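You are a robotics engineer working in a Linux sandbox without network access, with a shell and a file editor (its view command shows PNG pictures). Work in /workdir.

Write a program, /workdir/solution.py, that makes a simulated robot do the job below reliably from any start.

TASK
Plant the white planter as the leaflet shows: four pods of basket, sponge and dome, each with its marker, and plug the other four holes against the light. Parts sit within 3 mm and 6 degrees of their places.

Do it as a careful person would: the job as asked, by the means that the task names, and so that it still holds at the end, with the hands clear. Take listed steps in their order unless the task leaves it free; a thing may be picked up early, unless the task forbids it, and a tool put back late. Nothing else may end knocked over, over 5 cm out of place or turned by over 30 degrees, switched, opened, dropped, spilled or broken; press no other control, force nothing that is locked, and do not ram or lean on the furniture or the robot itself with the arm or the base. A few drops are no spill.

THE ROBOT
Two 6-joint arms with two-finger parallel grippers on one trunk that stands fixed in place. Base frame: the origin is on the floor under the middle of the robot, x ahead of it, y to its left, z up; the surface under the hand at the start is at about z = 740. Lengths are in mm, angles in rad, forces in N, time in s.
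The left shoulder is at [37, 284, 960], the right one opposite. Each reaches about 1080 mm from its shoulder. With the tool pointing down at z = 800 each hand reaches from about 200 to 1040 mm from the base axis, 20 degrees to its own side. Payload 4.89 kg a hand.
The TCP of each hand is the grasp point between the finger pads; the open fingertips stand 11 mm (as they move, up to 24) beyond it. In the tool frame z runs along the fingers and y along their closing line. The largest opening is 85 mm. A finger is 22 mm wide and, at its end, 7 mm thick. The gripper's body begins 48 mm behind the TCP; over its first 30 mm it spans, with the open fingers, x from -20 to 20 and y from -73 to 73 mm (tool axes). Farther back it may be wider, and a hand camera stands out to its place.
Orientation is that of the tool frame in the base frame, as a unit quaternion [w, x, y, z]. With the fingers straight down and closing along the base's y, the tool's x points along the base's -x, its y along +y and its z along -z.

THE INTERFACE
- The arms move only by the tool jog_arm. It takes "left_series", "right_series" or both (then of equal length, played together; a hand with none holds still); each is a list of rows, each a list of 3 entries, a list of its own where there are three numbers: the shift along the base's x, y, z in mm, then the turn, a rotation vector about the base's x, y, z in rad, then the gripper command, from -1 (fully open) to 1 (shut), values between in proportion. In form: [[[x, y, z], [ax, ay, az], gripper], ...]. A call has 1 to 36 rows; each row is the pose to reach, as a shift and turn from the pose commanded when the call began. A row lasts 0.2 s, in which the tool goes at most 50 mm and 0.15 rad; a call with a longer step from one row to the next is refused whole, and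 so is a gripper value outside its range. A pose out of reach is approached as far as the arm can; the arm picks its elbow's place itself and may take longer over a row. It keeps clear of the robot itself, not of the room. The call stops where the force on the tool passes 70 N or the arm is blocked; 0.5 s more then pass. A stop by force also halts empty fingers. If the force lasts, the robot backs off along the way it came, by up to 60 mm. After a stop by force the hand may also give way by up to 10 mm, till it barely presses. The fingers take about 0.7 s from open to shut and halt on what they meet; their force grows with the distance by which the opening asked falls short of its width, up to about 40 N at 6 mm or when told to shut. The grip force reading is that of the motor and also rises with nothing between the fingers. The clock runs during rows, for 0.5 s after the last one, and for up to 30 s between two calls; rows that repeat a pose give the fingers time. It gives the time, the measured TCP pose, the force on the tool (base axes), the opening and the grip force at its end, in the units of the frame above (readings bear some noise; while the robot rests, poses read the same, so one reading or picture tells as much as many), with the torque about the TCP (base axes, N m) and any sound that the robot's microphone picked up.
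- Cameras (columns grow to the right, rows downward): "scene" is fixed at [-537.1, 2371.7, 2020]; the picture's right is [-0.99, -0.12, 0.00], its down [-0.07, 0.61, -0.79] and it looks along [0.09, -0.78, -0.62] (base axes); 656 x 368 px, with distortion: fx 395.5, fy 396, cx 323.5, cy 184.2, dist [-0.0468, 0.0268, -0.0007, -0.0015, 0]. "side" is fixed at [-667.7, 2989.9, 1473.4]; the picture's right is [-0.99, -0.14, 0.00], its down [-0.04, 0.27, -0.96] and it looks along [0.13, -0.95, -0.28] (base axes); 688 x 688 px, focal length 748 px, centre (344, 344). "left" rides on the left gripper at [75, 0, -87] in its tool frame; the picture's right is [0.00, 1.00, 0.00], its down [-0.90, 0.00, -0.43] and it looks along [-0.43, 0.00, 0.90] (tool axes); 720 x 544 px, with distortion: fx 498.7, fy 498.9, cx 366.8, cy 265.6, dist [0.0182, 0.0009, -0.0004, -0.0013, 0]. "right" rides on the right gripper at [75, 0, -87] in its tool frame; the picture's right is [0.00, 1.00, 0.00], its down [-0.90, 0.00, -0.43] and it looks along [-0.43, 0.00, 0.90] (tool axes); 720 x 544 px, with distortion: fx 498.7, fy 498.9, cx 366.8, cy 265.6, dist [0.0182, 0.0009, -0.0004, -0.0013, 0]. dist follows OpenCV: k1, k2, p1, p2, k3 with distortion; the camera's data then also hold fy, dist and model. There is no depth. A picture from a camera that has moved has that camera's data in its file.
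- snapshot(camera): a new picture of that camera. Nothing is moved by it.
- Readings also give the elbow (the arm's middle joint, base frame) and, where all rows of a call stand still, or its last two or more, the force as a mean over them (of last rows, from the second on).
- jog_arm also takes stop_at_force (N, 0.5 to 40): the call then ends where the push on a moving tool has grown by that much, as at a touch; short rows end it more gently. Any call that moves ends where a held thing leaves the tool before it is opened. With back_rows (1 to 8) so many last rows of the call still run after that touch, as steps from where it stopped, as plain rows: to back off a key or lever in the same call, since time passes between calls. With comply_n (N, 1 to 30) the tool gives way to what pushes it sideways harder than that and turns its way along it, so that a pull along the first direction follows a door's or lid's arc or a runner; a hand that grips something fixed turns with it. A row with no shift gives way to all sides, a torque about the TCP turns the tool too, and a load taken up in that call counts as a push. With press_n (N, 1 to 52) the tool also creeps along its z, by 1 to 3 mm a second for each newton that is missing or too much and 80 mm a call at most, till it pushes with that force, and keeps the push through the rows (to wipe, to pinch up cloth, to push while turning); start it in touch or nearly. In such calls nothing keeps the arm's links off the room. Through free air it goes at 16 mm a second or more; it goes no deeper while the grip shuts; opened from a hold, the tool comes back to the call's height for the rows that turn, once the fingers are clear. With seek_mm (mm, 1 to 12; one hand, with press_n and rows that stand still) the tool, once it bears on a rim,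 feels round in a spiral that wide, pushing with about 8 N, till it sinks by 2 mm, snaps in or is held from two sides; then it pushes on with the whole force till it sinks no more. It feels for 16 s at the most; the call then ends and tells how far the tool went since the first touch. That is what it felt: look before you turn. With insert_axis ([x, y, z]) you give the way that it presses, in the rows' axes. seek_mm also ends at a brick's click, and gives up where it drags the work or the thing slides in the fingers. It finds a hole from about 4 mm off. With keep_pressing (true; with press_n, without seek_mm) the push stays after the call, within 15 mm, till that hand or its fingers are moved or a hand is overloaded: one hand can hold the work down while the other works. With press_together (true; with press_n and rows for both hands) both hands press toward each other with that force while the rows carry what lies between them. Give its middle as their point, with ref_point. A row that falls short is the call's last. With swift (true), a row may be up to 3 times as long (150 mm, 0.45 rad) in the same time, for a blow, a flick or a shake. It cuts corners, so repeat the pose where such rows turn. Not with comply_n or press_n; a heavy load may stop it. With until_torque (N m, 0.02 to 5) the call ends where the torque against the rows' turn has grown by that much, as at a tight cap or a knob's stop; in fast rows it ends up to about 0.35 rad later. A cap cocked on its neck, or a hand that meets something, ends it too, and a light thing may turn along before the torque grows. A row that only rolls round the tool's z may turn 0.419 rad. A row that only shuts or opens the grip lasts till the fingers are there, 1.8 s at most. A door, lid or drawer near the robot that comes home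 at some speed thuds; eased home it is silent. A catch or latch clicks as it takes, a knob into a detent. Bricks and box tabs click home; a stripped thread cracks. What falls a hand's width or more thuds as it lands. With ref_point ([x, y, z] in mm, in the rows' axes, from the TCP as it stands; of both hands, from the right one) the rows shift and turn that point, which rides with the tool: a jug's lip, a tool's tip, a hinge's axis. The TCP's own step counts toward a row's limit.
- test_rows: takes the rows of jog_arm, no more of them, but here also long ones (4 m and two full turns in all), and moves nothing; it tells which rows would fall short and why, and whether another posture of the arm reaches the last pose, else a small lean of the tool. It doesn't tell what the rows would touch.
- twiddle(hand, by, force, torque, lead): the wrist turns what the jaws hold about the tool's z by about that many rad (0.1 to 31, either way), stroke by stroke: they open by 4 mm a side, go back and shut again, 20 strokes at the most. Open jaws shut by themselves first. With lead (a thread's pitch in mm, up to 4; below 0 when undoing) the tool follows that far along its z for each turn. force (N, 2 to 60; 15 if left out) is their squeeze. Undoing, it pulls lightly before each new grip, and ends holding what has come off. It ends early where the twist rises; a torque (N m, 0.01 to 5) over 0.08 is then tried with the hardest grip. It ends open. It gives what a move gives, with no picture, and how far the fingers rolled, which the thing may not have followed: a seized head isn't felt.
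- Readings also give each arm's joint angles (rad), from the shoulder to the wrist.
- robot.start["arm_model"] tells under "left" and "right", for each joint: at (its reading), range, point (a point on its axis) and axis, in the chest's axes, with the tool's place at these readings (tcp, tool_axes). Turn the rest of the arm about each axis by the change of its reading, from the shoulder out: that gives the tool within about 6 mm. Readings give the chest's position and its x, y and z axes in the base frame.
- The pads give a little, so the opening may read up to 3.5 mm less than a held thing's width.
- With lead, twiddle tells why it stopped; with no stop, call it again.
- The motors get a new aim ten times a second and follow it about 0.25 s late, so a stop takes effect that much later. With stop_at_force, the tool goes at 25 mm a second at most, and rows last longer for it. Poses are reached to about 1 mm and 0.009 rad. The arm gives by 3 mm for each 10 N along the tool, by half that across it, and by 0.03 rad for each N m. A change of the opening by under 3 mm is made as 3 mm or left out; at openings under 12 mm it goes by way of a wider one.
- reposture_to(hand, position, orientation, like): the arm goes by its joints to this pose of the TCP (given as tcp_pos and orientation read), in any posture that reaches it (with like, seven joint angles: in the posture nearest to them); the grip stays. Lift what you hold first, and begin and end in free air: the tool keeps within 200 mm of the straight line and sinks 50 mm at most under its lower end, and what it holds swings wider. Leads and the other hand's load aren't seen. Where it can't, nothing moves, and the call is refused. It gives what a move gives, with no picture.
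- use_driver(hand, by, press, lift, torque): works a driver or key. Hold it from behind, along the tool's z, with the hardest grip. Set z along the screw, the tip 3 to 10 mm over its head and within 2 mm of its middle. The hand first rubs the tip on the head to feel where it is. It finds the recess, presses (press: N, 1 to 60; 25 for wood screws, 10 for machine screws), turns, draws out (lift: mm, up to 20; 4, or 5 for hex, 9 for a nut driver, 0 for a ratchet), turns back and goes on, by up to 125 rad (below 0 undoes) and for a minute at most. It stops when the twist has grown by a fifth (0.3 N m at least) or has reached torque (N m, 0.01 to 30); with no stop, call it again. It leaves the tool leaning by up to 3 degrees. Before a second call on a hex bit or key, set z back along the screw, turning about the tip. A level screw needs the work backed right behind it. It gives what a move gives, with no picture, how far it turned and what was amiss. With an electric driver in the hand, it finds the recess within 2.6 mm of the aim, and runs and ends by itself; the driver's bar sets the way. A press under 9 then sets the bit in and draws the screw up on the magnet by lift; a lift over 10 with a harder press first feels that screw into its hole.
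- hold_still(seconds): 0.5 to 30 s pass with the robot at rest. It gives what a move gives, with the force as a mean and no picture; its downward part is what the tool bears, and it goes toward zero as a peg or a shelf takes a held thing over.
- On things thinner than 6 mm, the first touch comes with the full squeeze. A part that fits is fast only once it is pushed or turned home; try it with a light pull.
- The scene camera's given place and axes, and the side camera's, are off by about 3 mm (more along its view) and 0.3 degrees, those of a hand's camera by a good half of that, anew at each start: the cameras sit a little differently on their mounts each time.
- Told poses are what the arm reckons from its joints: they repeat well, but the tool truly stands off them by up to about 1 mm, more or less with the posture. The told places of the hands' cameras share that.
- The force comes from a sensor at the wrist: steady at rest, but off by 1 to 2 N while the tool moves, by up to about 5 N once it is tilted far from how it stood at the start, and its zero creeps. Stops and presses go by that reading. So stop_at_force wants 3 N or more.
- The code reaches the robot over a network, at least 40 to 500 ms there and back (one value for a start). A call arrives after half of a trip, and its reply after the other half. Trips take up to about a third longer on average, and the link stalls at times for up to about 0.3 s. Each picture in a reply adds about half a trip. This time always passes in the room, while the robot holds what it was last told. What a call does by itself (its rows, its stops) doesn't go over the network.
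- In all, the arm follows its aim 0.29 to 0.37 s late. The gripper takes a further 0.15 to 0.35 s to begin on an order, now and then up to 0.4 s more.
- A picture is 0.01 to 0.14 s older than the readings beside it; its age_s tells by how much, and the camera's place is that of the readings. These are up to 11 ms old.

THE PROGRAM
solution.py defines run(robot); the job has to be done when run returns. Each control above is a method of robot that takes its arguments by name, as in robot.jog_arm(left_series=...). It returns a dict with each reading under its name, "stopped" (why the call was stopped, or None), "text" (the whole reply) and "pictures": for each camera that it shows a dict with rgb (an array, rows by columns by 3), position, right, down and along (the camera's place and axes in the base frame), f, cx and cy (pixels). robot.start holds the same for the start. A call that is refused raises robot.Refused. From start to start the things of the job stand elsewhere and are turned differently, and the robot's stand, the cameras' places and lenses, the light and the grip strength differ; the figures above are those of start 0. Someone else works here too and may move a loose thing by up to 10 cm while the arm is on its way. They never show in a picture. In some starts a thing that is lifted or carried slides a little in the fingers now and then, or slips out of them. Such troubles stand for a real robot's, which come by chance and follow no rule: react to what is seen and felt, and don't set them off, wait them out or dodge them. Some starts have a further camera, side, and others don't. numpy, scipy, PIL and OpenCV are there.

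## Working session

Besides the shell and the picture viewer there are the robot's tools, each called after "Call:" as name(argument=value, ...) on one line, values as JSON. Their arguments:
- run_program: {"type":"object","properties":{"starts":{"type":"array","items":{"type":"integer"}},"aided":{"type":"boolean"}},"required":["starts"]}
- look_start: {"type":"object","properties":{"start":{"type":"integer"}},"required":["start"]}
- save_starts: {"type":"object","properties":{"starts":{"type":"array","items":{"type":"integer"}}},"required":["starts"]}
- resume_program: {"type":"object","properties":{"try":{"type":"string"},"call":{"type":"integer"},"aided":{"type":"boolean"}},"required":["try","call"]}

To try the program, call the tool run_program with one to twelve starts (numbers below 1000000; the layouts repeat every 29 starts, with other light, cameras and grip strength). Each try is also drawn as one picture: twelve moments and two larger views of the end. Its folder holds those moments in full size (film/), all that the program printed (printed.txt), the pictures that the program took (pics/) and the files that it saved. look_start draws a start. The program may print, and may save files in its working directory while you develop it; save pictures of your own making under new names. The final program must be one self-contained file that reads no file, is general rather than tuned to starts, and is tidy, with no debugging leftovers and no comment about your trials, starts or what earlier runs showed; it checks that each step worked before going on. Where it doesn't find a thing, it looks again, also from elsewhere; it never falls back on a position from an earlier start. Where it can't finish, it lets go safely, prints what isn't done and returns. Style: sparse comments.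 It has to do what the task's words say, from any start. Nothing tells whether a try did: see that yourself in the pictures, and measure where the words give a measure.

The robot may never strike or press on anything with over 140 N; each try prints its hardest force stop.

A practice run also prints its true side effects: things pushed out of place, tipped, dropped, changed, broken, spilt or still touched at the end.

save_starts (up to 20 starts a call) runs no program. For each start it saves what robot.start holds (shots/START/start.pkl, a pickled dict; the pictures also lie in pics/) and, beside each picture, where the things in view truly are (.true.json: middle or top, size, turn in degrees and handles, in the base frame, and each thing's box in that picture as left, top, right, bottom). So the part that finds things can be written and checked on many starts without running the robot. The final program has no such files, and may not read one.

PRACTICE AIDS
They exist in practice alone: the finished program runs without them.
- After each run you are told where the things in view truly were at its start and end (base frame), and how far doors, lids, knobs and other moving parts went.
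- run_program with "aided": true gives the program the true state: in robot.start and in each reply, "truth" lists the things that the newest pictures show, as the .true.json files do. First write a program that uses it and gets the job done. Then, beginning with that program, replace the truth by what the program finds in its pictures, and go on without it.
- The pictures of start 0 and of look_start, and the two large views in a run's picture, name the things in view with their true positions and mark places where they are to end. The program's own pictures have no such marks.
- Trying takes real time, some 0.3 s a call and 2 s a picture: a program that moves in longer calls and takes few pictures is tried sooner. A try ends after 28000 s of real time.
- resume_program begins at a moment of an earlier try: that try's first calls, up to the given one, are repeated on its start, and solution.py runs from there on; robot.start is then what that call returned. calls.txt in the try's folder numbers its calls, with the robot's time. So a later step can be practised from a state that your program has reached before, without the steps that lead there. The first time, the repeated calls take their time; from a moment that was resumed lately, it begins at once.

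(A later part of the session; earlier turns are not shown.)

```bash
cd /workdir && ls && cat build.sh && wc -l src/* && cat src/a_base.py src/b_arm.py
```

```text
__pycache__
build.sh
dev
pics
runs
shots
solution.py
src
start0
tab.py
#!/bin/bash
# build.sh [final]
cd /workdir
python - "$1" <<'PY'
import glob,sys
fs=sorted(glob.glob('src/[a-y]_*.py'))+([] if sys.argv[1]=='final' else ['src/z_dev.py'])
open('solution.py','w').write('\n\n\n'.join(open(f).read().strip('\n') for f in fs)+'\n')
PY
python -m py_compile solution.py && wc -l solution.py
   63 src/a_base.py
  161 src/b_arm.py
  125 src/c_view.py
  184 src/d_fixtures.py
  282 src/e_parts.py
  235 src/f_room.py
  242 src/g_plan.py
  406 src/h_job.py
   76 src/z_dev.py
 1774 total
"""Plants the white planter as its leaflet shows: baskets, sponges, domes, plugs, markers."""
import contextlib
import copy
import functools
import itertools
from collections import namedtuple

import cv2
import numpy as np
from scipy import ndimage
from scipy.spatial.transform import Rotation

X, Y, Z = np.eye(3)
TABLE = 740.0


def unit(v):
    v = np.asarray(v, float)
    return v / np.maximum(np.linalg.norm(v, axis=-1, keepdims=True), 1e-9)


def norm(v):
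    return float(np.linalg.norm(v))


def turn(axis, degrees):
    return Rotation.from_rotvec(unit(axis) * np.radians(degrees)).as_matrix()


def heading(degrees):
    return np.array([np.cos(np.radians(degrees)), np.sin(np.radians(degrees)), 0.0])


def leaning(azimuth, tilt):
    """The direction that leans by tilt from straight up, toward azimuth."""
    return heading(azimuth) * np.sin(np.radians(tilt)) + Z * np.cos(np.radians(tilt))


def angle(a, b):
    return float(np.degrees(np.arccos(np.clip(unit(a) @ unit(b), -1, 1))))


def across(axis):
    """Two unit vectors square to axis and to each other."""
    u = unit(np.cross(Y if abs(axis[1]) < 0.9 else X, axis))
    return u, np.cross(axis, u)


def tool_axes(z, y):
    z = unit(z)
    y = unit(y - z * (y @ z))
    return np.column_stack([np.cross(y, z), y, z])


def upright_tool(yaw=0.0):
    return tool_axes(-Z, heading(yaw + 90))


def circle(n):
    t = np.arange(n) * 2 * np.pi / n
    return np.column_stack([np.cos(t), np.sin(t), np.zeros(n)])


# ---------------------------------------------------------------- arms

Posture = namedtuple("Posture", "reach twist side joints")
CAMERA_AT = np.array([75.0, 0.0, -87.3])


def finger_reach(opening):
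    """How far the fingertips stand beyond the TCP."""
    return float(np.sqrt(57.15 ** 2 - (opening / 2 - 4.9) ** 2) - 32.3)


def camera_turn(picture):
    return Rotation.from_matrix([picture[k] for k in ("right", "down", "along")]).as_matrix()


class Setback(Exception):
    """A step did not work out and has to be tried afresh."""


class Arm:
    UPPER, FORE, OFFSET, WRIST, HAND = 425.0, 392.0, 134.0, 100.0, 242.0
    MAX_TWIST = 165.0

    def __init__(self, robot, name):
        self.robot, self.name = robot, name
        self.sign = 1 if name == "left" else -1
        start = robot.start
        self.base = np.add(start["chest position"], start["arm_model"][name]["point"][0])
        self.read(start)
        self.p, self.R, self.asked = self.at, self.axes, 85.0
        self.camera_axes = camera_turn(start["pictures"][name]) @ self.axes
        self.mount_error, self.wood, self.held = np.zeros(6), None, None
        self.rest = np.array([420.0, 420.0 * self.sign, 1120.0])

    def read(self, reply):
        w, x, y, z = reply[self.name + "_orientation"]
        self.at = np.array(reply[self.name + "_tcp_pos"], float)
        self.axes = Rotation.from_quat([x, y, z, w]).as_matrix()
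        self.opening = reply[self.name + "_grip_width"]
        self.squeeze = reply[self.name + "_gripper_force"]
        self.force = np.array(reply[self.name + "_force"], float)

    def wrist_axes(self, p, z):
        wrist = p - self.HAND * z
        d = wrist - self.base
        swing = np.arcsin(np.clip(self.sign * self.OFFSET / np.hypot(d[0], d[1]), -1, 1))
        side = heading(np.degrees(np.arctan2(d[1], d[0]) + swing) + 90)
        return wrist, side, unit(np.cross(z, side))

    def posture(self, p, R):
        """Where the links lie with the tool at this pose, elbow up."""
        z = R[:, 2]
        wrist, side, bend = self.wrist_axes(p, z)
        twist = np.degrees(np.arctan2(R[:, 0] @ np.cross(z, bend), -R[:, 0] @ bend))
        knuckle = wrist - self.WRIST * bend
        span = knuckle + self.sign * self.OFFSET * side - self.base
        reach = norm(span)
        along = min((self.UPPER ** 2 - self.FORE ** 2 + reach ** 2) / (2 * reach), self.UPPER)
        rise = np.sqrt(self.UPPER ** 2 - along ** 2)
        elbow = self.base + span / reach * along + np.cross(span / reach, side) * rise
        end = self.base + span
        return Posture(reach, twist, side, np.array([wrist, knuckle, end, (end + elbow) / 2, elbow]))

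    def reaches(self, p, R):
        posture = self.posture(p, R)
        return (240 < posture.reach < 795 and abs(posture.twist) < self.MAX_TWIST
                and abs(posture.side @ R[:, 2]) < 0.94)

    def way(self, p0, R0, p1, R1, step=45.0):
        """Poses along a straight line, the wrist turning the way that its joints allow."""
        twist0, twist1 = self.posture(p0, R0).twist, self.posture(p1, R1).twist
        sweep = angle(R0[:, 2], R1[:, 2])
        same = norm(R1 - R0) < 0.05
        n = int(max(norm(p1 - p0) / step, 0 if same else (abs(twist1 - twist0) + sweep) / 7.5)) + 1
        while True:
            poses = []
            for t in np.arange(1, n + 1) / n:
                p = p0 + t * (p1 - p0)
                z = unit((1 - t) * R0[:, 2] + t * R1[:, 2])
                bend = turn(-z, twist0 + t * (twist1 - twist0)) @ self.wrist_axes(p, z)[2]
                poses.append((p, R1 if same else tool_axes(z, np.cross(bend, z))))
            turns = np.array([R0] + [R for _, R in poses])
            if np.linalg.norm(np.diff(turns, axis=0), axis=(1, 2)).max() < 0.135 * np.sqrt(2):
                return poses
            n += max(1, n // 5)

    def play(self, poses, settle=1, **options):
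        """Runs through these poses; gives the reason if the robot stopped before their end."""
        poses = list(poses) + [poses[-1]] * settle
        grip = float(np.clip(1 - self.asked / 42.5, -1, 1))
        while poses:
            rows = []
            for p, R in poses[:36]:
                rotation = Rotation.from_matrix(R @ self.R.T).as_rotvec()
                if norm(rotation) > 2.0:
                    break
                rows.append([(p - self.p).tolist(), rotation.tolist(), grip])
            try:
                reply = self.robot.jog_arm(**{self.name + "_series": rows}, **options)
            except self.robot.Refused as refusal:
                raise Setback(f"a move was refused: {refusal}") from None
            self.read(reply)
            self.p, self.R = poses[len(rows) - 1]
            poses = poses[len(rows):]
            off = norm(self.at - self.p) > 6 or norm(self.axes - self.R) > 0.06
            if reply["stopped"] or (off and not poses):
                self.p, self.R = self.at, self.axes
                return reply["stopped"] or "fell short"
        self.p = (self.p + self.at) / 2
        self.R = Rotation.from_matrix(np.array([self.R, self.axes])).mean().as_matrix()
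        return None

    def slide(self, shift, step, **options):
        """A straight move without turning."""
        n = int(norm(shift) / step) + 1
        return self.play([(self.p + shift * t / n, self.R) for t in range(1, n + 1)], **options)

    def home_in(self, p, R, step, **options):
        """A short straight move to this pose, reckoned from where the tool truly is."""
        shift, rotation = p - self.at, Rotation.from_matrix(R @ self.axes.T).as_rotvec()
        n = int(max(norm(shift) / step, norm(rotation) / 0.07)) + 1
        return self.play([(self.p + shift * t, Rotation.from_rotvec(rotation * t).as_matrix() @ self.R)
                          for t in np.arange(1, n + 1) / n], **options)

    def set_opening(self, opening):
        if opening != self.asked:
            self.asked = opening
            if self.play([(self.p, self.R)]):
                self.play([(self.p, self.R)])

    def set_gap(self, gap):
        """Brings the empty fingers to this very opening; they move in coarse steps, so it may take a few goes."""
        for i, detour in enumerate((85, 85, 22.5, 50.3, 0, 85, 41.6, 15.2, 62.4, 85)):
            self.set_opening(detour)
            self.set_opening(gap - 0.3 + 0.15 * (i % 3))
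            if -0.4 - 0.1 * max(i - 4, 0) < self.opening - gap < 0.4:
                break
        self.asked = self.opening

    def grips(self):
        return self.squeeze > 0.35 and (self.asked > 0 or self.opening > 1.2)

    def look(self):
        picture = self.robot.snapshot(camera=self.name)["pictures"][self.name]
        self.axes = camera_turn(picture).T @ self.camera_axes
        return View(self, picture)

    def carried(self, p, R):
        """The held part with the tool at this pose."""
        return self.held.moved(p + R @ self.held.p, R @ self.held.R)

    def viewpoint(self, target, toward_camera, distance, yaw=0.0, above=0.0):
        """The tool pose that has the target so many degrees above the picture's middle."""
        sight = -unit(toward_camera)
        right = unit(heading(yaw + 90) - sight * (sight @ heading(yaw + 90)))
        along = turn(right, -above) @ sight
        R = np.column_stack([right, np.cross(along, right), along]) @ self.camera_axes
        R = tool_axes(R[:, 2], R[:, 1])
        return target - sight * distance - R @ CAMERA_AT, R
```

```bash
cd /workdir && cat src/h_job.py
```

```text
# ---------------------------------------------------------------- the job

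class Job:
    def __init__(self, robot):
        self.left, self.right = Arm(robot, "left"), Arm(robot, "right")
        self.arm, self.room, self.colours = self.left, None, {}
        self.attempts, self.unconfirmed = [], set()
        self.spot, self.planter_in_doubt = None, False

    # -------- moving and looking

    def use(self, arm):
        if arm is not self.arm:
            self.park()
        self.arm = arm

    def use_nearer(self, spot):
        self.use(self.left if spot[1] > self.room.planter[1] else self.right)

    def park(self):
        if norm(self.arm.p - self.arm.rest) > 20:
            self.go([(self.arm.rest, upright_tool())])

    def go(self, poses):
        """Moves to the first of these poses that there is a free way to."""
        for p, R in itertools.islice(poses, 12):
            way = route(self.room, self.arm, p, R)
            if way:
                self.check(self.arm.play(way, settle=2))
                return p, R
        raise Setback("there is no free way for the arm")

    def check(self, stopped=None):
        arm = self.arm
        if arm.held is not None and not arm.grips():
            name, self.spot, arm.held = arm.held.kind.name, arm.carried(arm.at, arm.axes).p, None
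            raise Setback(f"the {name} slipped out of the fingers")
        if stopped:
            raise Setback(f"the arm stopped: {stopped}")

    def view(self, target, tilt, distance, **wishes):
        arm = self.arm
        if clearance(self.room, arm, [(arm.p, arm.R)], 85, self.room.parts())[0] > 5:
            arm.asked = 85.0
        self.go(viewpoints(self.room, arm, np.array(target, float), tilt, distance, **wishes))
        arm.set_opening(85.0)
        return arm.look()

    def views(self, count, target, tilt, distance, parts):
        """Looks at the target from so many sides."""
        views = []
        for _ in range(count):
            views.append(self.view(target, tilt, distance, earlier=views, parts=parts))
        return views

    # -------- finding things

    def overview(self, arm, y):
        """Two looks from high above, for which nothing about the table need be known."""
        views = []
        for x, tilt, distance in ((490, 5, 600), (780, 22, 640)):
            pose = arm.viewpoint(np.array([x, y, TABLE]), leaning(180, tilt), distance, above=8)
            arm.play(arm.way(arm.p, arm.R, *pose))
            views.append(arm.look())
        arm.play(arm.way(arm.p, arm.R, arm.rest, upright_tool()))
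        return views

    def survey(self, shift):
        views = self.overview(self.right, shift - 280) + self.overview(self.left, 230 - shift)
        pose = find_planter(views)
        if pose is None:
            raise Setback("the planter was not found")
        self.room = Room(views, pose)
        for arm in (self.right, self.left):
            self.use(arm)
            self.calibrate()
            for view in views:
                view.mount(view.arm.mount_error)
            self.scan([view for view in views if view.arm is arm])

    def calibrate(self):
        """Fixes the planter's pose, and how the camera sits on the hand, from three sides."""
        room = self.room
        views = [self.view(room.deck_middle(), tilt, distance, azimuth=180 + side * self.arm.sign)
                 for side, tilt, distance in ((80, 18, 300), (0, 5, 280), (-80, 18, 300))]
        pose = max((fit_planter(views, room.planter + [0, 0, flip]) for flip in (0, 180)), key=lambda fit: fit[1])[0]
        room.planter, count = fit_planter(views, pose, (4, 2.5, 2, 2), calibrate=True)
        if count < 200:
            raise Setback("the planter's holes were not found")
        self.colours = read_rings(views, room.planter)

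    def scan(self, views):
        """Finds the board and the loose parts on the side of the arm at work."""
        room, side = self.room, self.arm.sign
        x, y, _ = room.boards[side][1]
        views = views + [self.view((x, y - 20 * side, TABLE + 20), tilt, 470, azimuth=180 + turned * side)
                         for turned, tilt in ((70, 24), (0, 22), (-70, 16))]
        room.find_board(views, side)
        room.find_parts(views, KINDS.values())
        room.align_marker_rack()

    def find_planter_again(self):
        room = self.room
        views = [self.view(room.deck_middle(), 15, 440, azimuth=azimuth) for azimuth in (140, 220)]
        pose = find_planter(views)
        if pose is not None:
            pose[2] += 180 * round((room.planter[2] - pose[2]) / 180)
            room.planter = pose
            room.refit_planter(views, (8, 4, 2.5, 2), doubt=20)

    def look_around(self, spot, distance=340):
        """Brings what is known of the loose parts around the spot up to date."""
        room = self.room
        spot = np.array([spot[0], spot[1], room.level(np.array(spot))])
        views = self.views(3, spot, 24, distance, ())
        room.forget_moved(views)
        room.find_parts(views, room.missing())
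        if room.planter_distance(spot + (DECK - spot[2]) * Z) < 100:
            room.find_parts(views, room.missing(), high=True)

    def search(self, kind, start):
        """Looks over the deck and the whole table, from the start outward, till such a part turns up."""
        room = self.room
        (near, right, _), (far, left, _) = room.table.min(axis=0), room.table.max(axis=0)
        spots = grid(np.arange(near + 90, min(far, 1000), 190), np.arange(right + 130, min(left, 700), 190), TABLE)
        spots = [spot for spot in spots if room.leaflet_distance(spot + 20 * Z) > 20 and room.level(spot, 20) < DECK]
        spots += list(placed(grid([-70, 70], [0], DECK), room.planter))
        spots += list(placed(np.vstack([grid([-90, 90], [-115, 115], TABLE), grid([-195, 195], [0], TABLE)]),
                             room.planter))
        for spot in sorted(spots, key=lambda spot: norm((spot - start)[:2])):
            with contextlib.suppress(Setback):
                self.use_nearer(spot)
                self.look_around(spot, 300)
            if room.loose_of(kind):
                return

    def examine(self, part):
        """The part's pose from close by."""
        room, views, images = self.room, [], []
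        others = room.parts(but=part)
        for _ in range(3):
            views.append(self.view(part.p, 45, 200, earlier=views, parts=others))
            images.append(room.evidence(views[-1], part.kind, others, room.on_deck(part)))
            if len(views) > 1:
                found = room.fit_part(views, images, part.kind, part.p)
                if found.misfit < 0.25:
                    break
        room.loose.remove(part)
        if found.misfit > 0.45:
            raise Setback(f"the {part.kind.name} is no longer where it was")
        room.loose.append(found)
        return found

    # -------- taking a part

    def take(self, part, plan):
        arm, room, grip, R = self.arm, self.room, plan.grip, plan.R
        wedged = not grip.asks
        if wedged:
            arm.set_gap(plan.opening)
        else:
            arm.set_opening(plan.opening)
        self.go([(plan.p - 40 * R[:, 2], R)])
        view = arm.look()
        patch = [Patch(view, room.evidence(view, part.kind, room.parts(but=part), room.on_deck(part)), part, 128)]
        seen = fit_outline(patch, part, np.eye(6)[:2], (2, 1.2, 0.8, 0.8), stiffness=1.0)
        if misfit(patch, seen) > 0.7 or norm(seen.p - part.p) > 5:
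            raise Setback(f"the {part.kind.name} is no longer where it was")

        p = plan.p + seen.p - part.p
        self.check(arm.home_in(p - 20 * R[:, 2], R, 8))
        if arm.home_in(p, R, 2 if wedged else 3.5, stop_at_force=8 if wedged else 5):
            if norm(arm.at - p) > 6:
                raise Setback(f"the fingers met something on the way to the {part.kind.name}")
            arm.slide(0.4 * Z, 1)
        for ask in grip.asks:
            arm.set_opening(ask)
            if arm.squeeze > 1:
                break
        if not arm.grips() or abs(arm.opening - grip.width) > 7:
            raise Setback(f"the {part.kind.name} was not gripped")
        room.loose.remove(part)
        arm.held = in_hand(seen, arm.at, arm.axes)
        arm.held.p[1] = -grip.height * arm.held.axis[1]
        self.check(arm.play([(arm.p + rise * Z, arm.R) for rise in np.cumsum([1, 2, 3, 4, 5, 6, 8, 10, 10, 6])]))

    def measure_held(self, view, grip):
        """Where the part now sits between the fingers; if it slides, it slides downward."""
        room, (at, axes) = self.room, view.tool
        part = self.arm.carried(at, axes)
        image = room.evidence(view, part.kind, room.parts())
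        if part.kind.hue:
            image = np.maximum(image, ramp(np.hypot(view.paler, view.green), 0.18, 0.36))
        patch, swing = [Patch(view, image, part, 160)], axes[:, 1] / 25
        moves = np.array([[*Z, 0, 0, 0], [*np.cross(axes[:, 1], Z), 0, 0, 0], [*axes[:, 1], 0, 0, 0],
                          [*np.cross(swing, -grip.height * part.axis), *swing]])
        found = fit_outline(patch, part, moves, (2.5, 2, 2, 1.2, 0.8, 0.6),
                            stiffness=np.array([0.05, 20, 3, 2 if part.kind.hue else 10]))
        slid = norm(found.p - part.p) > 2.5 or angle(found.axis, part.axis) > 2
        return in_hand(found if slid and misfit(patch, found) < misfit(patch, part) - 0.02 else part, at, axes)

    # -------- putting it down

    def let_go(self, opening):
        arm = self.arm
        arm.held = None
        arm.set_opening(opening)
        arm.slide(-45 * arm.R[:, 2], 12)

    def lower(self, kind, p, R, entry):
        """Lowers the held part into its hole, feeling for it if need be; tells whether it went in."""
        arm = self.arm
        self.check(arm.home_in(p + (entry + 2) * Z, R, 6, settle=2))
        arm.home_in(p - 1.5 * bool(kind.plate) * Z, R, np.clip(entry / 10, 1.5, 4), stop_at_force=4)
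        self.check()
        if arm.at[2] - p[2] < (2.5 if kind is PLUG else 0.4 * entry):
            return True
        if not kind.plate:
            return False
        felt = arm.play([(arm.p, arm.R)], settle=2, press_n=8, seek_mm=4, insert_axis=[0, 0, -1])
        self.check()
        return "sank" in (felt or "") and arm.at[2] - p[2] < 12

    def insert(self, grip, sites):
        """Sets the held part in one of the sites; False if that can't be done with this grip."""
        arm, room, kind = self.arm, self.room, self.arm.held.kind
        for _ in range(3):
            placing = plan_placing(room, arm, arm.held, grip, sites, room.parts())
            if placing:
                self.go(inspection_poses(room, arm, placing.p, placing.R))
                arm.held = self.measure_held(arm.look(), grip)
                placing = plan_placing(room, arm, arm.held, grip, sites, room.parts())
            if not placing:
                return False
            _, site, p, R = placing
            entry = RIM + kind.half - arm.carried(p, R).p[2]
            self.go([(p + (entry + 20) * Z, R)])

            before = room.seated(kind, site).p
            self.planter_in_doubt = True
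            if room.refit_planter([arm.look()], (4, 2.5, 2), doubt=1) < 20:
                raise Setback("the planter is no longer where it was")
            p = p + room.seated(kind, site).p - before
            if self.lower(kind, p, R, entry):
                self.planter_in_doubt = False
                if kind.plate and not grip.flat:
                    room.loose.append(room.seated(kind, site))
                else:
                    room.set.add((kind.name, site))
                self.let_go(release_opening(grip))
                return True
            self.check(arm.slide((p[2] + entry + 20 - arm.p[2]) * Z, 8))
        raise Setback(f"the {kind.name} did not go into its hole")

    def lay_down(self):
        """Puts the held part on a free spot, from where it can be taken afresh."""
        arm, room = self.arm, self.room
        p, R = self.go((p + 25 * Z, R) for p, R in resting_poses(room, arm, len(self.attempts)))
        arm.home_in(p - 26 * Z, R, 3, stop_at_force=4)
        room.loose.append(arm.carried(arm.at, arm.axes))
        self.let_go(arm.opening + 14)

    def free_hand(self):
        arm = self.arm
        if arm.held is not None and arm.grips():
            self.lay_down()
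        elif clearance(self.room, arm, [(arm.p, arm.R)], arm.opening, self.room.parts())[0] < 15:
            self.let_go(min(max(arm.asked, arm.opening + 10), 85))
        arm.held = None

    def recover(self):
        """Empties the hand and looks at what may have changed."""
        self.free_hand()
        spot, self.spot = self.spot, None
        if self.planter_in_doubt:
            self.planter_in_doubt = False
            self.find_planter_again()
        if spot is not None:
            self.look_around(spot)

    # -------- the steps

    def tries_on(self, part):
        return sum(kind is part.kind and norm(spot - part.p) < 25 for kind, spot in self.attempts)

    def bring(self, kind, sites):
        room = self.room
        part = min(room.loose_of(kind),
                   key=lambda part: 3 * self.tries_on(part) - 8 * room.on_deck(part) + part.tilt / 60 + part.p[0] / 1000)
        tries, self.spot = self.tries_on(part), part.p
        self.attempts.append((kind, part.p))
        self.use_nearer(part.p if tries < 2 or tries % 2 or abs(part.p[1]) > 280 else 2 * room.deck_middle() - part.p)
        part = self.examine(part)
        site = room.site_of(part, sites)
        if site is None:
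            plan = plan_grasp(room, self.arm, part, sites, tries)
            if plan is None:
                raise Setback(f"there is no way to take the {kind.name}")
            self.take(part, plan)
            if plan.site is None or not self.insert(plan.grip, sites):
                self.lay_down()
        else:
            room.loose.remove(part)
            room.set.add((kind.name, site))
        self.spot = None

    def fill(self, kind, sites):
        room, troubled, searches = self.room, False, 0
        for _ in range(2 * len(sites) + 10):
            empty = [site for site in sites if (kind.name, site) not in room.set]
            if not empty:
                break
            try:
                last_seen = room.deck_middle() if self.spot is None else self.spot
                if troubled:
                    self.recover()
                troubled = False
                if room.loose_of(kind):
                    self.bring(kind, empty)
                elif searches < 2:
                    self.search(kind, last_seen)
                    searches += not room.loose_of(kind)
            except Setback as setback:
                print("Trying again:", setback)
                troubled = True
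        with contextlib.suppress(Setback):
            self.free_hand()

    def inspect(self, kinds):
        """Checks the parts that are set; those found out of place count as loose again. Tells whether there are any."""
        room, amiss = self.room, False
        views = [self.view(room.deck_middle(), 38, 340, azimuth=azimuth) for azimuth in (135, 225)]
        room.refit_planter(views, (4, 2.5, 2), doubt=1)
        for name, site in sorted(room.set):
            kind, seat = KINDS[name], room.seated(KINDS[name], site).p * [1, 1, 0] + DECK * Z
            if kind not in kinds or room.in_place(views, kind, site):
                continue
            others = [part for part in room.parts() if norm((part.p - seat)[:2]) > 5]
            if room.in_place(self.views(2, seat, 20 if kind is SPONGE else 42, 200, others), kind, site):
                continue
            room.set.remove((name, site))
            known = len(room.loose_of(kind))
            try:
                self.look_around(seat, 240)
            finally:
                if len(room.loose_of(kind)) == known:
                    room.set.add((name, site))
                    self.unconfirmed.add((name, site))
            amiss |= (name, site) not in room.set
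        return amiss

    def sites(self, kind):
        """The places for this kind of part."""
        if kind.hue:
            return [self.colours[kind.name]]
        return [site for site in range(8) if (site in self.colours.values()) != (kind is PLUG)]

    def step(self, kinds, checked):
        for _ in range(3):
            for kind in kinds:
                under = {SPONGE.name: BASKET, DOME.name: SPONGE}.get(kind.name)
                self.fill(kind, [site for site in self.sites(kind) if not under or (under.name, site) in self.room.set])
            try:
                if not self.inspect(checked):
                    return
            except Setback as setback:
                print("Looking again:", setback)
            kinds = checked

    def plant(self):
        for shift in (0, 110, 200):
            try:
                self.survey(shift)
                break
            except Setback as setback:
                print("Looking again:", setback)
                self.colours = {}
                self.park_blindly()
        if not self.colours:
            print("Not done: nothing is planted, as the planter was not made out")
            return
        for kind in (BASKET, SPONGE, DOME, PLUG):
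            self.step([kind], [kind])
        self.step(MARKERS, [DOME, PLUG, *MARKERS])
        self.finish()

    def park_blindly(self):
        arm = self.arm
        arm.slide(max(arm.rest[2] - arm.p[2], 0) * Z, 30)
        arm.play(arm.way(arm.p, arm.R, arm.rest, upright_tool()))

    def finish(self):
        try:
            self.park()
        except Setback:
            self.park_blindly()
        for kind in KINDS.values():
            for site in self.sites(kind):
                if (kind.name, site) not in self.room.set:
                    print(f"Not done: the {kind.name} at hole {site + 1}")
                elif (kind.name, site) in self.unconfirmed:
                    print(f"Set but not confirmed: the {kind.name} at hole {site + 1}")


def run(robot):
    Job(robot).plant()
```

```bash
cd /workdir && cat src/c_view.py src/d_fixtures.py
```

```text
# ---------------------------------------------------------------- pictures

def ramp(values, low, high):
    return np.clip((values - low) / (high - low), 0, 1)


def blur(image, sigma):
    if sigma < 8:
        return cv2.GaussianBlur(image, (0, 0), sigma)
    small = cv2.resize(image, None, fx=0.125, fy=0.125, interpolation=cv2.INTER_AREA)
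    return cv2.resize(cv2.GaussianBlur(small, (0, 0), sigma / 8), image.shape[::-1])


def surrounding(image, where):
    """The local mean of the image over these pixels."""
    weight = where.astype(np.float32)
    overall = (image * weight).sum() / (weight.sum() + 1)
    return (blur(image * weight, 24) + 1e-3 * overall) / (blur(weight, 24) + 1e-3)


def sample(image, pixels):
    """Interpolated values at these pixels, NaN outside the picture."""
    flat = pixels.reshape(-1, 2).astype(np.float32)
    padded = np.resize(flat, (-(-len(flat) // 1024), 1024, 2))
    values = cv2.remap(image, padded, None, cv2.INTER_LINEAR, borderValue=np.nan)
    return values.ravel()[:len(flat)].reshape(pixels.shape[:-1])


def known_mean(values, axis=None, default=np.nan):
    count = np.isfinite(values).sum(axis)
    return np.where(count > 0, np.nansum(values, axis) / np.maximum(count, 1), default)


def box_corners(low, high):
    return np.array([[x, y, z] for x in (low[0], high[0]) for y in (low[1], high[1])
                     for z in (low[2], high[2])], float)


def finger_boxes(opening):
    """Boxes that hold the finger on the +y side: pad, backing, link."""
    inner, tip = opening / 2, finger_reach(opening)
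    return [((-11, inner, tip - 38), (11, inner + 7.5, tip)),
            ((-11, inner, tip - 38), (11, inner + 14.5, tip - 6)),
            ((-14, max(inner - 4, 0), tip - 56), (14, inner + 27, tip - 36))]


class View:
    """One picture of a hand camera, freed of distortion, its colours taken relative to the table's wood."""

    def __init__(self, arm, picture):
        self.arm, self.tool = arm, (arm.at, arm.axes)
        self.focal = np.array([picture["f"], picture.get("fy", picture["f"])])
        self.middle = np.array([picture["cx"], picture["cy"]])
        lens = np.array([[self.focal[0], 0, self.middle[0]], [0, self.focal[1], self.middle[1]], [0, 0, 1]])
        rgb = cv2.undistort(picture["rgb"], lens, np.array(picture.get("dist", np.zeros(5)), float))
        self.told_at = arm.at + arm.axes @ CAMERA_AT
        self.told_axes = camera_turn(picture)
        self.mount(arm.mount_error)

        self.hidden = np.ones(rgb.shape[:2], bool)
        self.hidden[4:-4, 4:-4] = False
        for side in (1, -1):
            for box in finger_boxes(arm.opening):
                self.hidden |= self.outline(arm.at + box_corners(*box) * [1, side, 1] @ arm.axes.T, grow=6)

        self.rgb = cv2.GaussianBlur(rgb.astype(np.float32), (0, 0), 0.7)
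        red, green, blue = np.log(self.rgb + 2).transpose(2, 0, 1)
        warm, greenish = red - blue, 2 * green - red - blue
        if arm.wood is None:
            wood = ~self.hidden & (warm > np.percentile(warm[~self.hidden], 88) - 0.12)
            arm.wood = float(np.median(warm[wood])), float(np.median(greenish[wood]))
        self.pale, self.green = arm.wood[0] - warm, greenish - arm.wood[1]
        self.light = (red + green + blue) / 3
        wood = ~self.hidden & (abs(self.pale) < 0.19) & (abs(self.green) < 0.06)
        self.bright = self.light - surrounding(self.light, wood)
        self.paler = self.pale - surrounding(self.pale, wood)

    def mount(self, error):
        self.at = self.told_at + error[:3] @ self.told_axes
        self.axes = Rotation.from_rotvec(error[3:]).as_matrix() @ self.told_axes

    def project(self, points):
        local = (points - self.at) @ self.axes.T
        return local[..., :2] / np.maximum(local[..., 2:], 1.0) * self.focal + self.middle

    def rays(self, pixels):
        flat = (pixels - self.middle) / self.focal
        return unit(np.concatenate([flat, np.ones_like(flat[..., :1])], axis=-1) @ self.axes)

    def on_level(self, pixels, z):
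        rays = self.rays(pixels)
        return self.at + rays * ((z - self.at[2]) / rays[..., 2])[..., None]

    def outline(self, points, grow=0):
        """The pixels that the convex hull of these points covers."""
        mask = np.zeros(self.hidden.shape, np.uint8)
        hull = cv2.convexHull(np.clip(self.project(points), -2e4, 2e4).round().astype(np.int32))
        cv2.fillConvexPoly(mask, hull, 1)
        if grow:
            cv2.polylines(mask, [hull], True, 1, 2 * grow)
        return mask > 0

    def outlines(self, parts, grow=0):
        mask = np.zeros(self.hidden.shape, bool)
        for part in parts:
            if (part.p - self.at) @ self.axes[2] > 50:
                for piece in part.pieces:
                    mask |= self.outline(part.p + piece @ part.R.T, grow)
        return mask

    def seen(self, image, hidden=False):
        return np.where(self.hidden | hidden, np.nan, image).astype(np.float32)


def climb(score, start, spread, rounds=8, tries=120):
    """Random search for the highest score near start; score takes many guesses at once."""
    random = np.random.default_rng(0)
    best, spread = np.array(start, float), np.array(spread, float)
    for _ in range(rounds):
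        guesses = best + random.standard_normal((tries, len(best))) * spread
        guesses[0] = best
        top = guesses[np.argsort(-score(guesses))[:tries // 8]]
        best = np.average(top, axis=0, weights=np.linspace(1, 0.1, len(top)) ** 2)
        spread = 0.35 * spread + 0.65 * top.std(axis=0)
    return best, float(score(best[None])[0])
# ---------------------------------------------------------------- planter, boards, leaflet

DECK, RIM, BOARD = TABLE + 92, TABLE + 95, TABLE + 9
HOLES = np.array([[u, v, DECK] for u in (-119, -47, 25, 97) for v in (-32, 32)], float)
SLOTS = HOLES + 31 * X
HOLE_RADIUS, SLOT_RADIUS, RING_RADIUS = 16.0, 3.75, 9.5
CELL = 4.0
GROUND = np.stack(np.meshgrid(np.arange(120, 1240, CELL), np.arange(-820, 820, CELL), indexing="ij"), axis=-1)


def placed(points, pose):
    """Points of a thing that stands at (x, y, yaw); for several poses, a set of points each."""
    x, y, yaw = np.moveaxis(np.asarray(pose, float), -1, 0)[..., None]
    c, s = np.cos(np.radians(yaw)), np.sin(np.radians(yaw))
    u, v, z = np.transpose(points)
    return np.stack([x + c * u - s * v, y + s * u + c * v, z + 0 * x], axis=-1)


def within(points, pose):
    """The points in the frame of a thing that stands at (x, y, yaw)."""
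    return (points - [pose[0], pose[1], 0]) @ turn(Z, pose[2])


def rounded_box(half_u, half_v, corner, z, spacing):
    """Points around a box with round corners, and their outward normals."""
    points, normals = [], []
    for quarter in range(4):
        a, b = (half_u, half_v)[quarter % 2], (half_v, half_u)[quarter % 2]
        side = np.linspace(corner - b, b - corner, max(2, int(2 * (b - corner) / spacing)))
        bend = np.array([heading(t) for t in np.linspace(0, 90, int(1.6 * corner / spacing) + 2)[1:-1]])
        bend = bend.reshape(-1, 3)
        spin = turn(Z, 90 * quarter).T
        points += [(a * X + side[:, None] * Y) @ spin, ([a - corner, b - corner, 0] + corner * bend) @ spin]
        normals += [np.tile(X @ spin, (len(side), 1)), bend @ spin]
    return np.vstack(points) + z * Z, np.vstack(normals)


def from_above(views, images, z):
    """The mean of the images over the level plane at this height."""
    points = np.dstack([GROUND, np.full(GROUND.shape[:2], z)])
    return known_mean(np.array([sample(image, view.project(points)) for view, image in zip(views, images)]), 0)


def locate(views, images, inside, outside, yaws, allowed=True):
    """Poses (x, y, yaw), best first, at which the images are high inside and low outside."""
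    points = np.vstack([inside, outside])
    weights = np.r_[np.full(len(inside), 1 / len(inside)), np.full(len(outside), -1 / len(outside))]
    layers = {z: np.nan_to_num(from_above(views, images, z) - 0.5).astype(np.float32) for z in set(points[:, 2])}
    half = int(np.hypot(*points.T[:2]).max() / CELL) + 1
    found = []
    for yaw in yaws:
        cells = np.round(placed(points, (0, 0, yaw))[:, :2] / CELL).astype(int) + half
        score = 0
        for z, layer in layers.items():
            kernel = np.zeros((2 * half + 1,) * 2, np.float32)
            np.add.at(kernel, tuple(cells.T), weights * (points[:, 2] == z))
            score = score + cv2.filter2D(layer, -1, kernel, borderType=cv2.BORDER_CONSTANT)
        score = np.where(allowed, score, -1)
        best = np.unravel_index(np.argmax(score), score.shape)
        found.append((score[best], *GROUND[best], yaw))

    def contrast(poses):
        at = placed(points, poses)
        values = np.array([sample(image, view.project(at)) for view, image in zip(views, images)])
        return known_mean(values, 0, 0.5) @ weights
    return climb(contrast, max(found)[1:], (3, 3, 1.5), rounds=5)


def deck_edges():
    """Points on the edges in the deck, their outward normals, and whether the outside is lighter (0: either)."""
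    rim, rim_normals = rounded_box(155.3, 72.6, 30, DECK + 1.5, 7)
    groups = [(rim, rim_normals, 1)]
    for hole, slot in zip(HOLES, SLOTS):
        groups += [(hole + HOLE_RADIUS * circle(24), circle(24), 0), (slot + SLOT_RADIUS * circle(8), circle(8), 1),
                   (slot + RING_RADIUS * circle(16), circle(16), -1)]
    return (np.vstack([g[0] for g in groups]), np.vstack([g[1] for g in groups]),
            np.concatenate([np.full(len(g[0]), g[2]) for g in groups]))


EDGE_POINTS, EDGE_NORMALS, EDGE_SENSE = deck_edges()


def find_edges(view, image, pose, reach):
    """The deck's edges that show within reach of their places: their numbers and pixels."""
    steps = np.linspace(-reach, reach, 25)
    lines = EDGE_POINTS[:, None] + steps[:, None] * EDGE_NORMALS[:, None]
    profile = sample(image, view.project(placed(lines.reshape(-1, 3), pose))).reshape(len(lines), -1)
    whole = np.isfinite(profile).all(axis=1)
    slope = np.gradient(np.nan_to_num(profile), steps, axis=1)
    slope = np.where(EDGE_SENSE[:, None] == 0, abs(slope), slope * EDGE_SENSE[:, None])
    peak = slope.argmax(axis=1)
    near = (abs(np.arange(25) - peak[:, None]) * (steps[1] - steps[0]) < 1.1) * np.maximum(slope, 0) ** 2
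    shift = near @ steps / np.maximum(near.sum(axis=1), 1e-9)
    strong = slope.max(axis=1) * norm(view.at[2] - DECK) / 300 > 0.09 * np.nan_to_num(profile).mean(axis=1) + 1.5
    index = np.flatnonzero(whole & strong & (peak > 1) & (peak < 23))
    points = EDGE_POINTS[index] + shift[index, None] * EDGE_NORMALS[index]
    return index, view.project(placed(points, pose))


def fit_planter(views, pose, reaches=(8, 4, 2.5, 2), calibrate=False, covered=None, doubt=50.0):
    """Moves the pose, and if asked the camera's mount, onto the edges. Also gives how many of them fit."""
    covered = covered or [False] * len(views)
    images = [view.seen(view.rgb.max(axis=2), mask) for view, mask in zip(views, covered)]
    state = np.r_[pose, views[0].arm.mount_error] if calibrate else np.array(pose, float)
    spread = np.array([doubt, doubt, doubt / 3, 1.2, 1.2, 2.2, 0.002, 0.002, 0.002])[:len(state)]
    expected = np.r_[pose, np.zeros(6)][:len(state)]

    def misses(state):
        result = []
        for view, (index, pixels) in zip(views, edges):
            if calibrate:
                view.mount(state[3:])
            off = view.on_level(pixels, EDGE_POINTS[index, 2]) - placed(EDGE_POINTS[index], state[:3])
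            result.append((off * placed(EDGE_NORMALS[index], (0, 0, state[2]))).sum(axis=1))
        return np.concatenate(result)

    for reach in reaches:
        edges = [find_edges(view, image, state[:3], reach) for view, image in zip(views, images)]
        for _ in range(4):
            miss = misses(state)
            slopes = np.column_stack([(misses(state + step) - miss) * 1e3 for step in np.diag(spread) * 1e-3])
            weight = 0.5 / (1 + (miss / (0.2 * reach)) ** 2) ** 2
            normal = slopes.T @ (slopes * weight[:, None]) + np.eye(len(state))
            state = state - spread * np.linalg.solve(normal, slopes.T @ (miss * weight) + (state - expected) / spread)
    miss = misses(state)
    if calibrate:
        views[0].arm.mount_error = state[3:]
    return state[:3], int((abs(miss) < 0.6).sum())


def grid(us, vs, z):
    return np.array([[u, v, z] for u in us for v in vs], float)


def find_planter(views):
    """The planter's pose, as yet uncertain by half a turn, or None."""
    images = [view.seen(ramp(view.pale, 0.3, 0.45)) for view in views]
    inside = np.vstack([rounded_box(a, a - 82, 25, DECK, 12)[0] for a in (150, 125)])
    outside = np.vstack([rounded_box(a, a - 82, 35, DECK, 12)[0] for a in (164, 176)])
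    pose, contrast = locate(views, images, inside, outside, range(-90, 90, 4))
    return pose if contrast > 0.55 else None


def find_table(views):
    """The corners of the table top, as far as the views show it."""
    images = [view.seen(blur(view.pale + 1.5 * np.maximum(-view.green, 0), 2) < 0.21) for view in views]
    wood = cv2.morphologyEx((from_above(views, images, TABLE) > 0.7).astype(np.uint8), cv2.MORPH_OPEN, np.ones((5, 5)))
    rows, columns = (np.flatnonzero(count > 0.3 * count.max())[[0, -1]] for count in (wood.sum(1), wood.sum(0)))
    return grid(GROUND[rows, 0, 0] + [-2, 2], GROUND[0, columns, 1] + [-2, 2], TABLE)


Block = namedtuple("Block", "u half_u half_v top corner")
PLANTER = Block(0, 158.5, 76, DECK, 32)
BASKET_BOARD = [Block(0, 75, 150, BOARD, 0), Block(35, 21, 127, TABLE + 25, 0), Block(-40, 19, 127, TABLE + 25, 0)]
DOME_BOARD = [Block(0, 105, 150, BOARD, 0), Block(74, 13, 120, TABLE + 39, 0)]
LEAFLET_HALF_WIDTH, LEAFLET_HALF_DEPTH, LEAFLET_TOP, LEAFLET_SLOPE = 210.0, 96.5, TABLE + 265, 0.55


def rack_border(rack, gap):
    half_u, half_v = rack.half_u + gap, rack.half_v + gap
    return rack.u * X + np.vstack([grid([-half_u, half_u], np.linspace(-half_v, half_v, 20), rack.top),
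                                   grid(np.linspace(4 - rack.half_u, rack.half_u - 4, 12), [-half_v, half_v], rack.top)])


def leaflet_face(us, z):
    return grid(us, [(z - TABLE) * LEAFLET_SLOPE - LEAFLET_HALF_DEPTH], z)


def find_board(views, hidden, blocks, allowed):
    """The boards are of the table's colour; they are found by their darker, redder racks."""
    images = [view.seen(ramp(-view.green - 0.25 * view.pale, 0.02, 0.09) * (view.pale < 0.1), mask | (view.pale > 0.2))
              for view, mask in zip(views, hidden)]
    inside, outside = (np.vstack([rack_border(rack, gap) for rack in blocks[1:] for gap in gaps])
                       for gaps in ((-2, -6), (3, 8)))
    return locate(views, images, inside, outside, range(-120, -57, 3), allowed)


def find_leaflet(views, hidden, allowed):
    images = [view.seen(ramp(view.pale, 0.16, 0.28), mask) for view, mask in zip(views, hidden)]
    levels = TABLE + np.array([10, 60, 120])
    inside = np.vstack([leaflet_face(np.linspace(-200, 200, 21), z) for z in levels])
    outside = np.vstack([leaflet_face([-240, -230, -220, 220, 230, 240], z) for z in levels[:2]]
                        + [grid(np.linspace(-200, 200, 21), [-104], TABLE)])
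    return locate(views, images, inside, outside, range(-126, -50, 4), allowed)[0]
```

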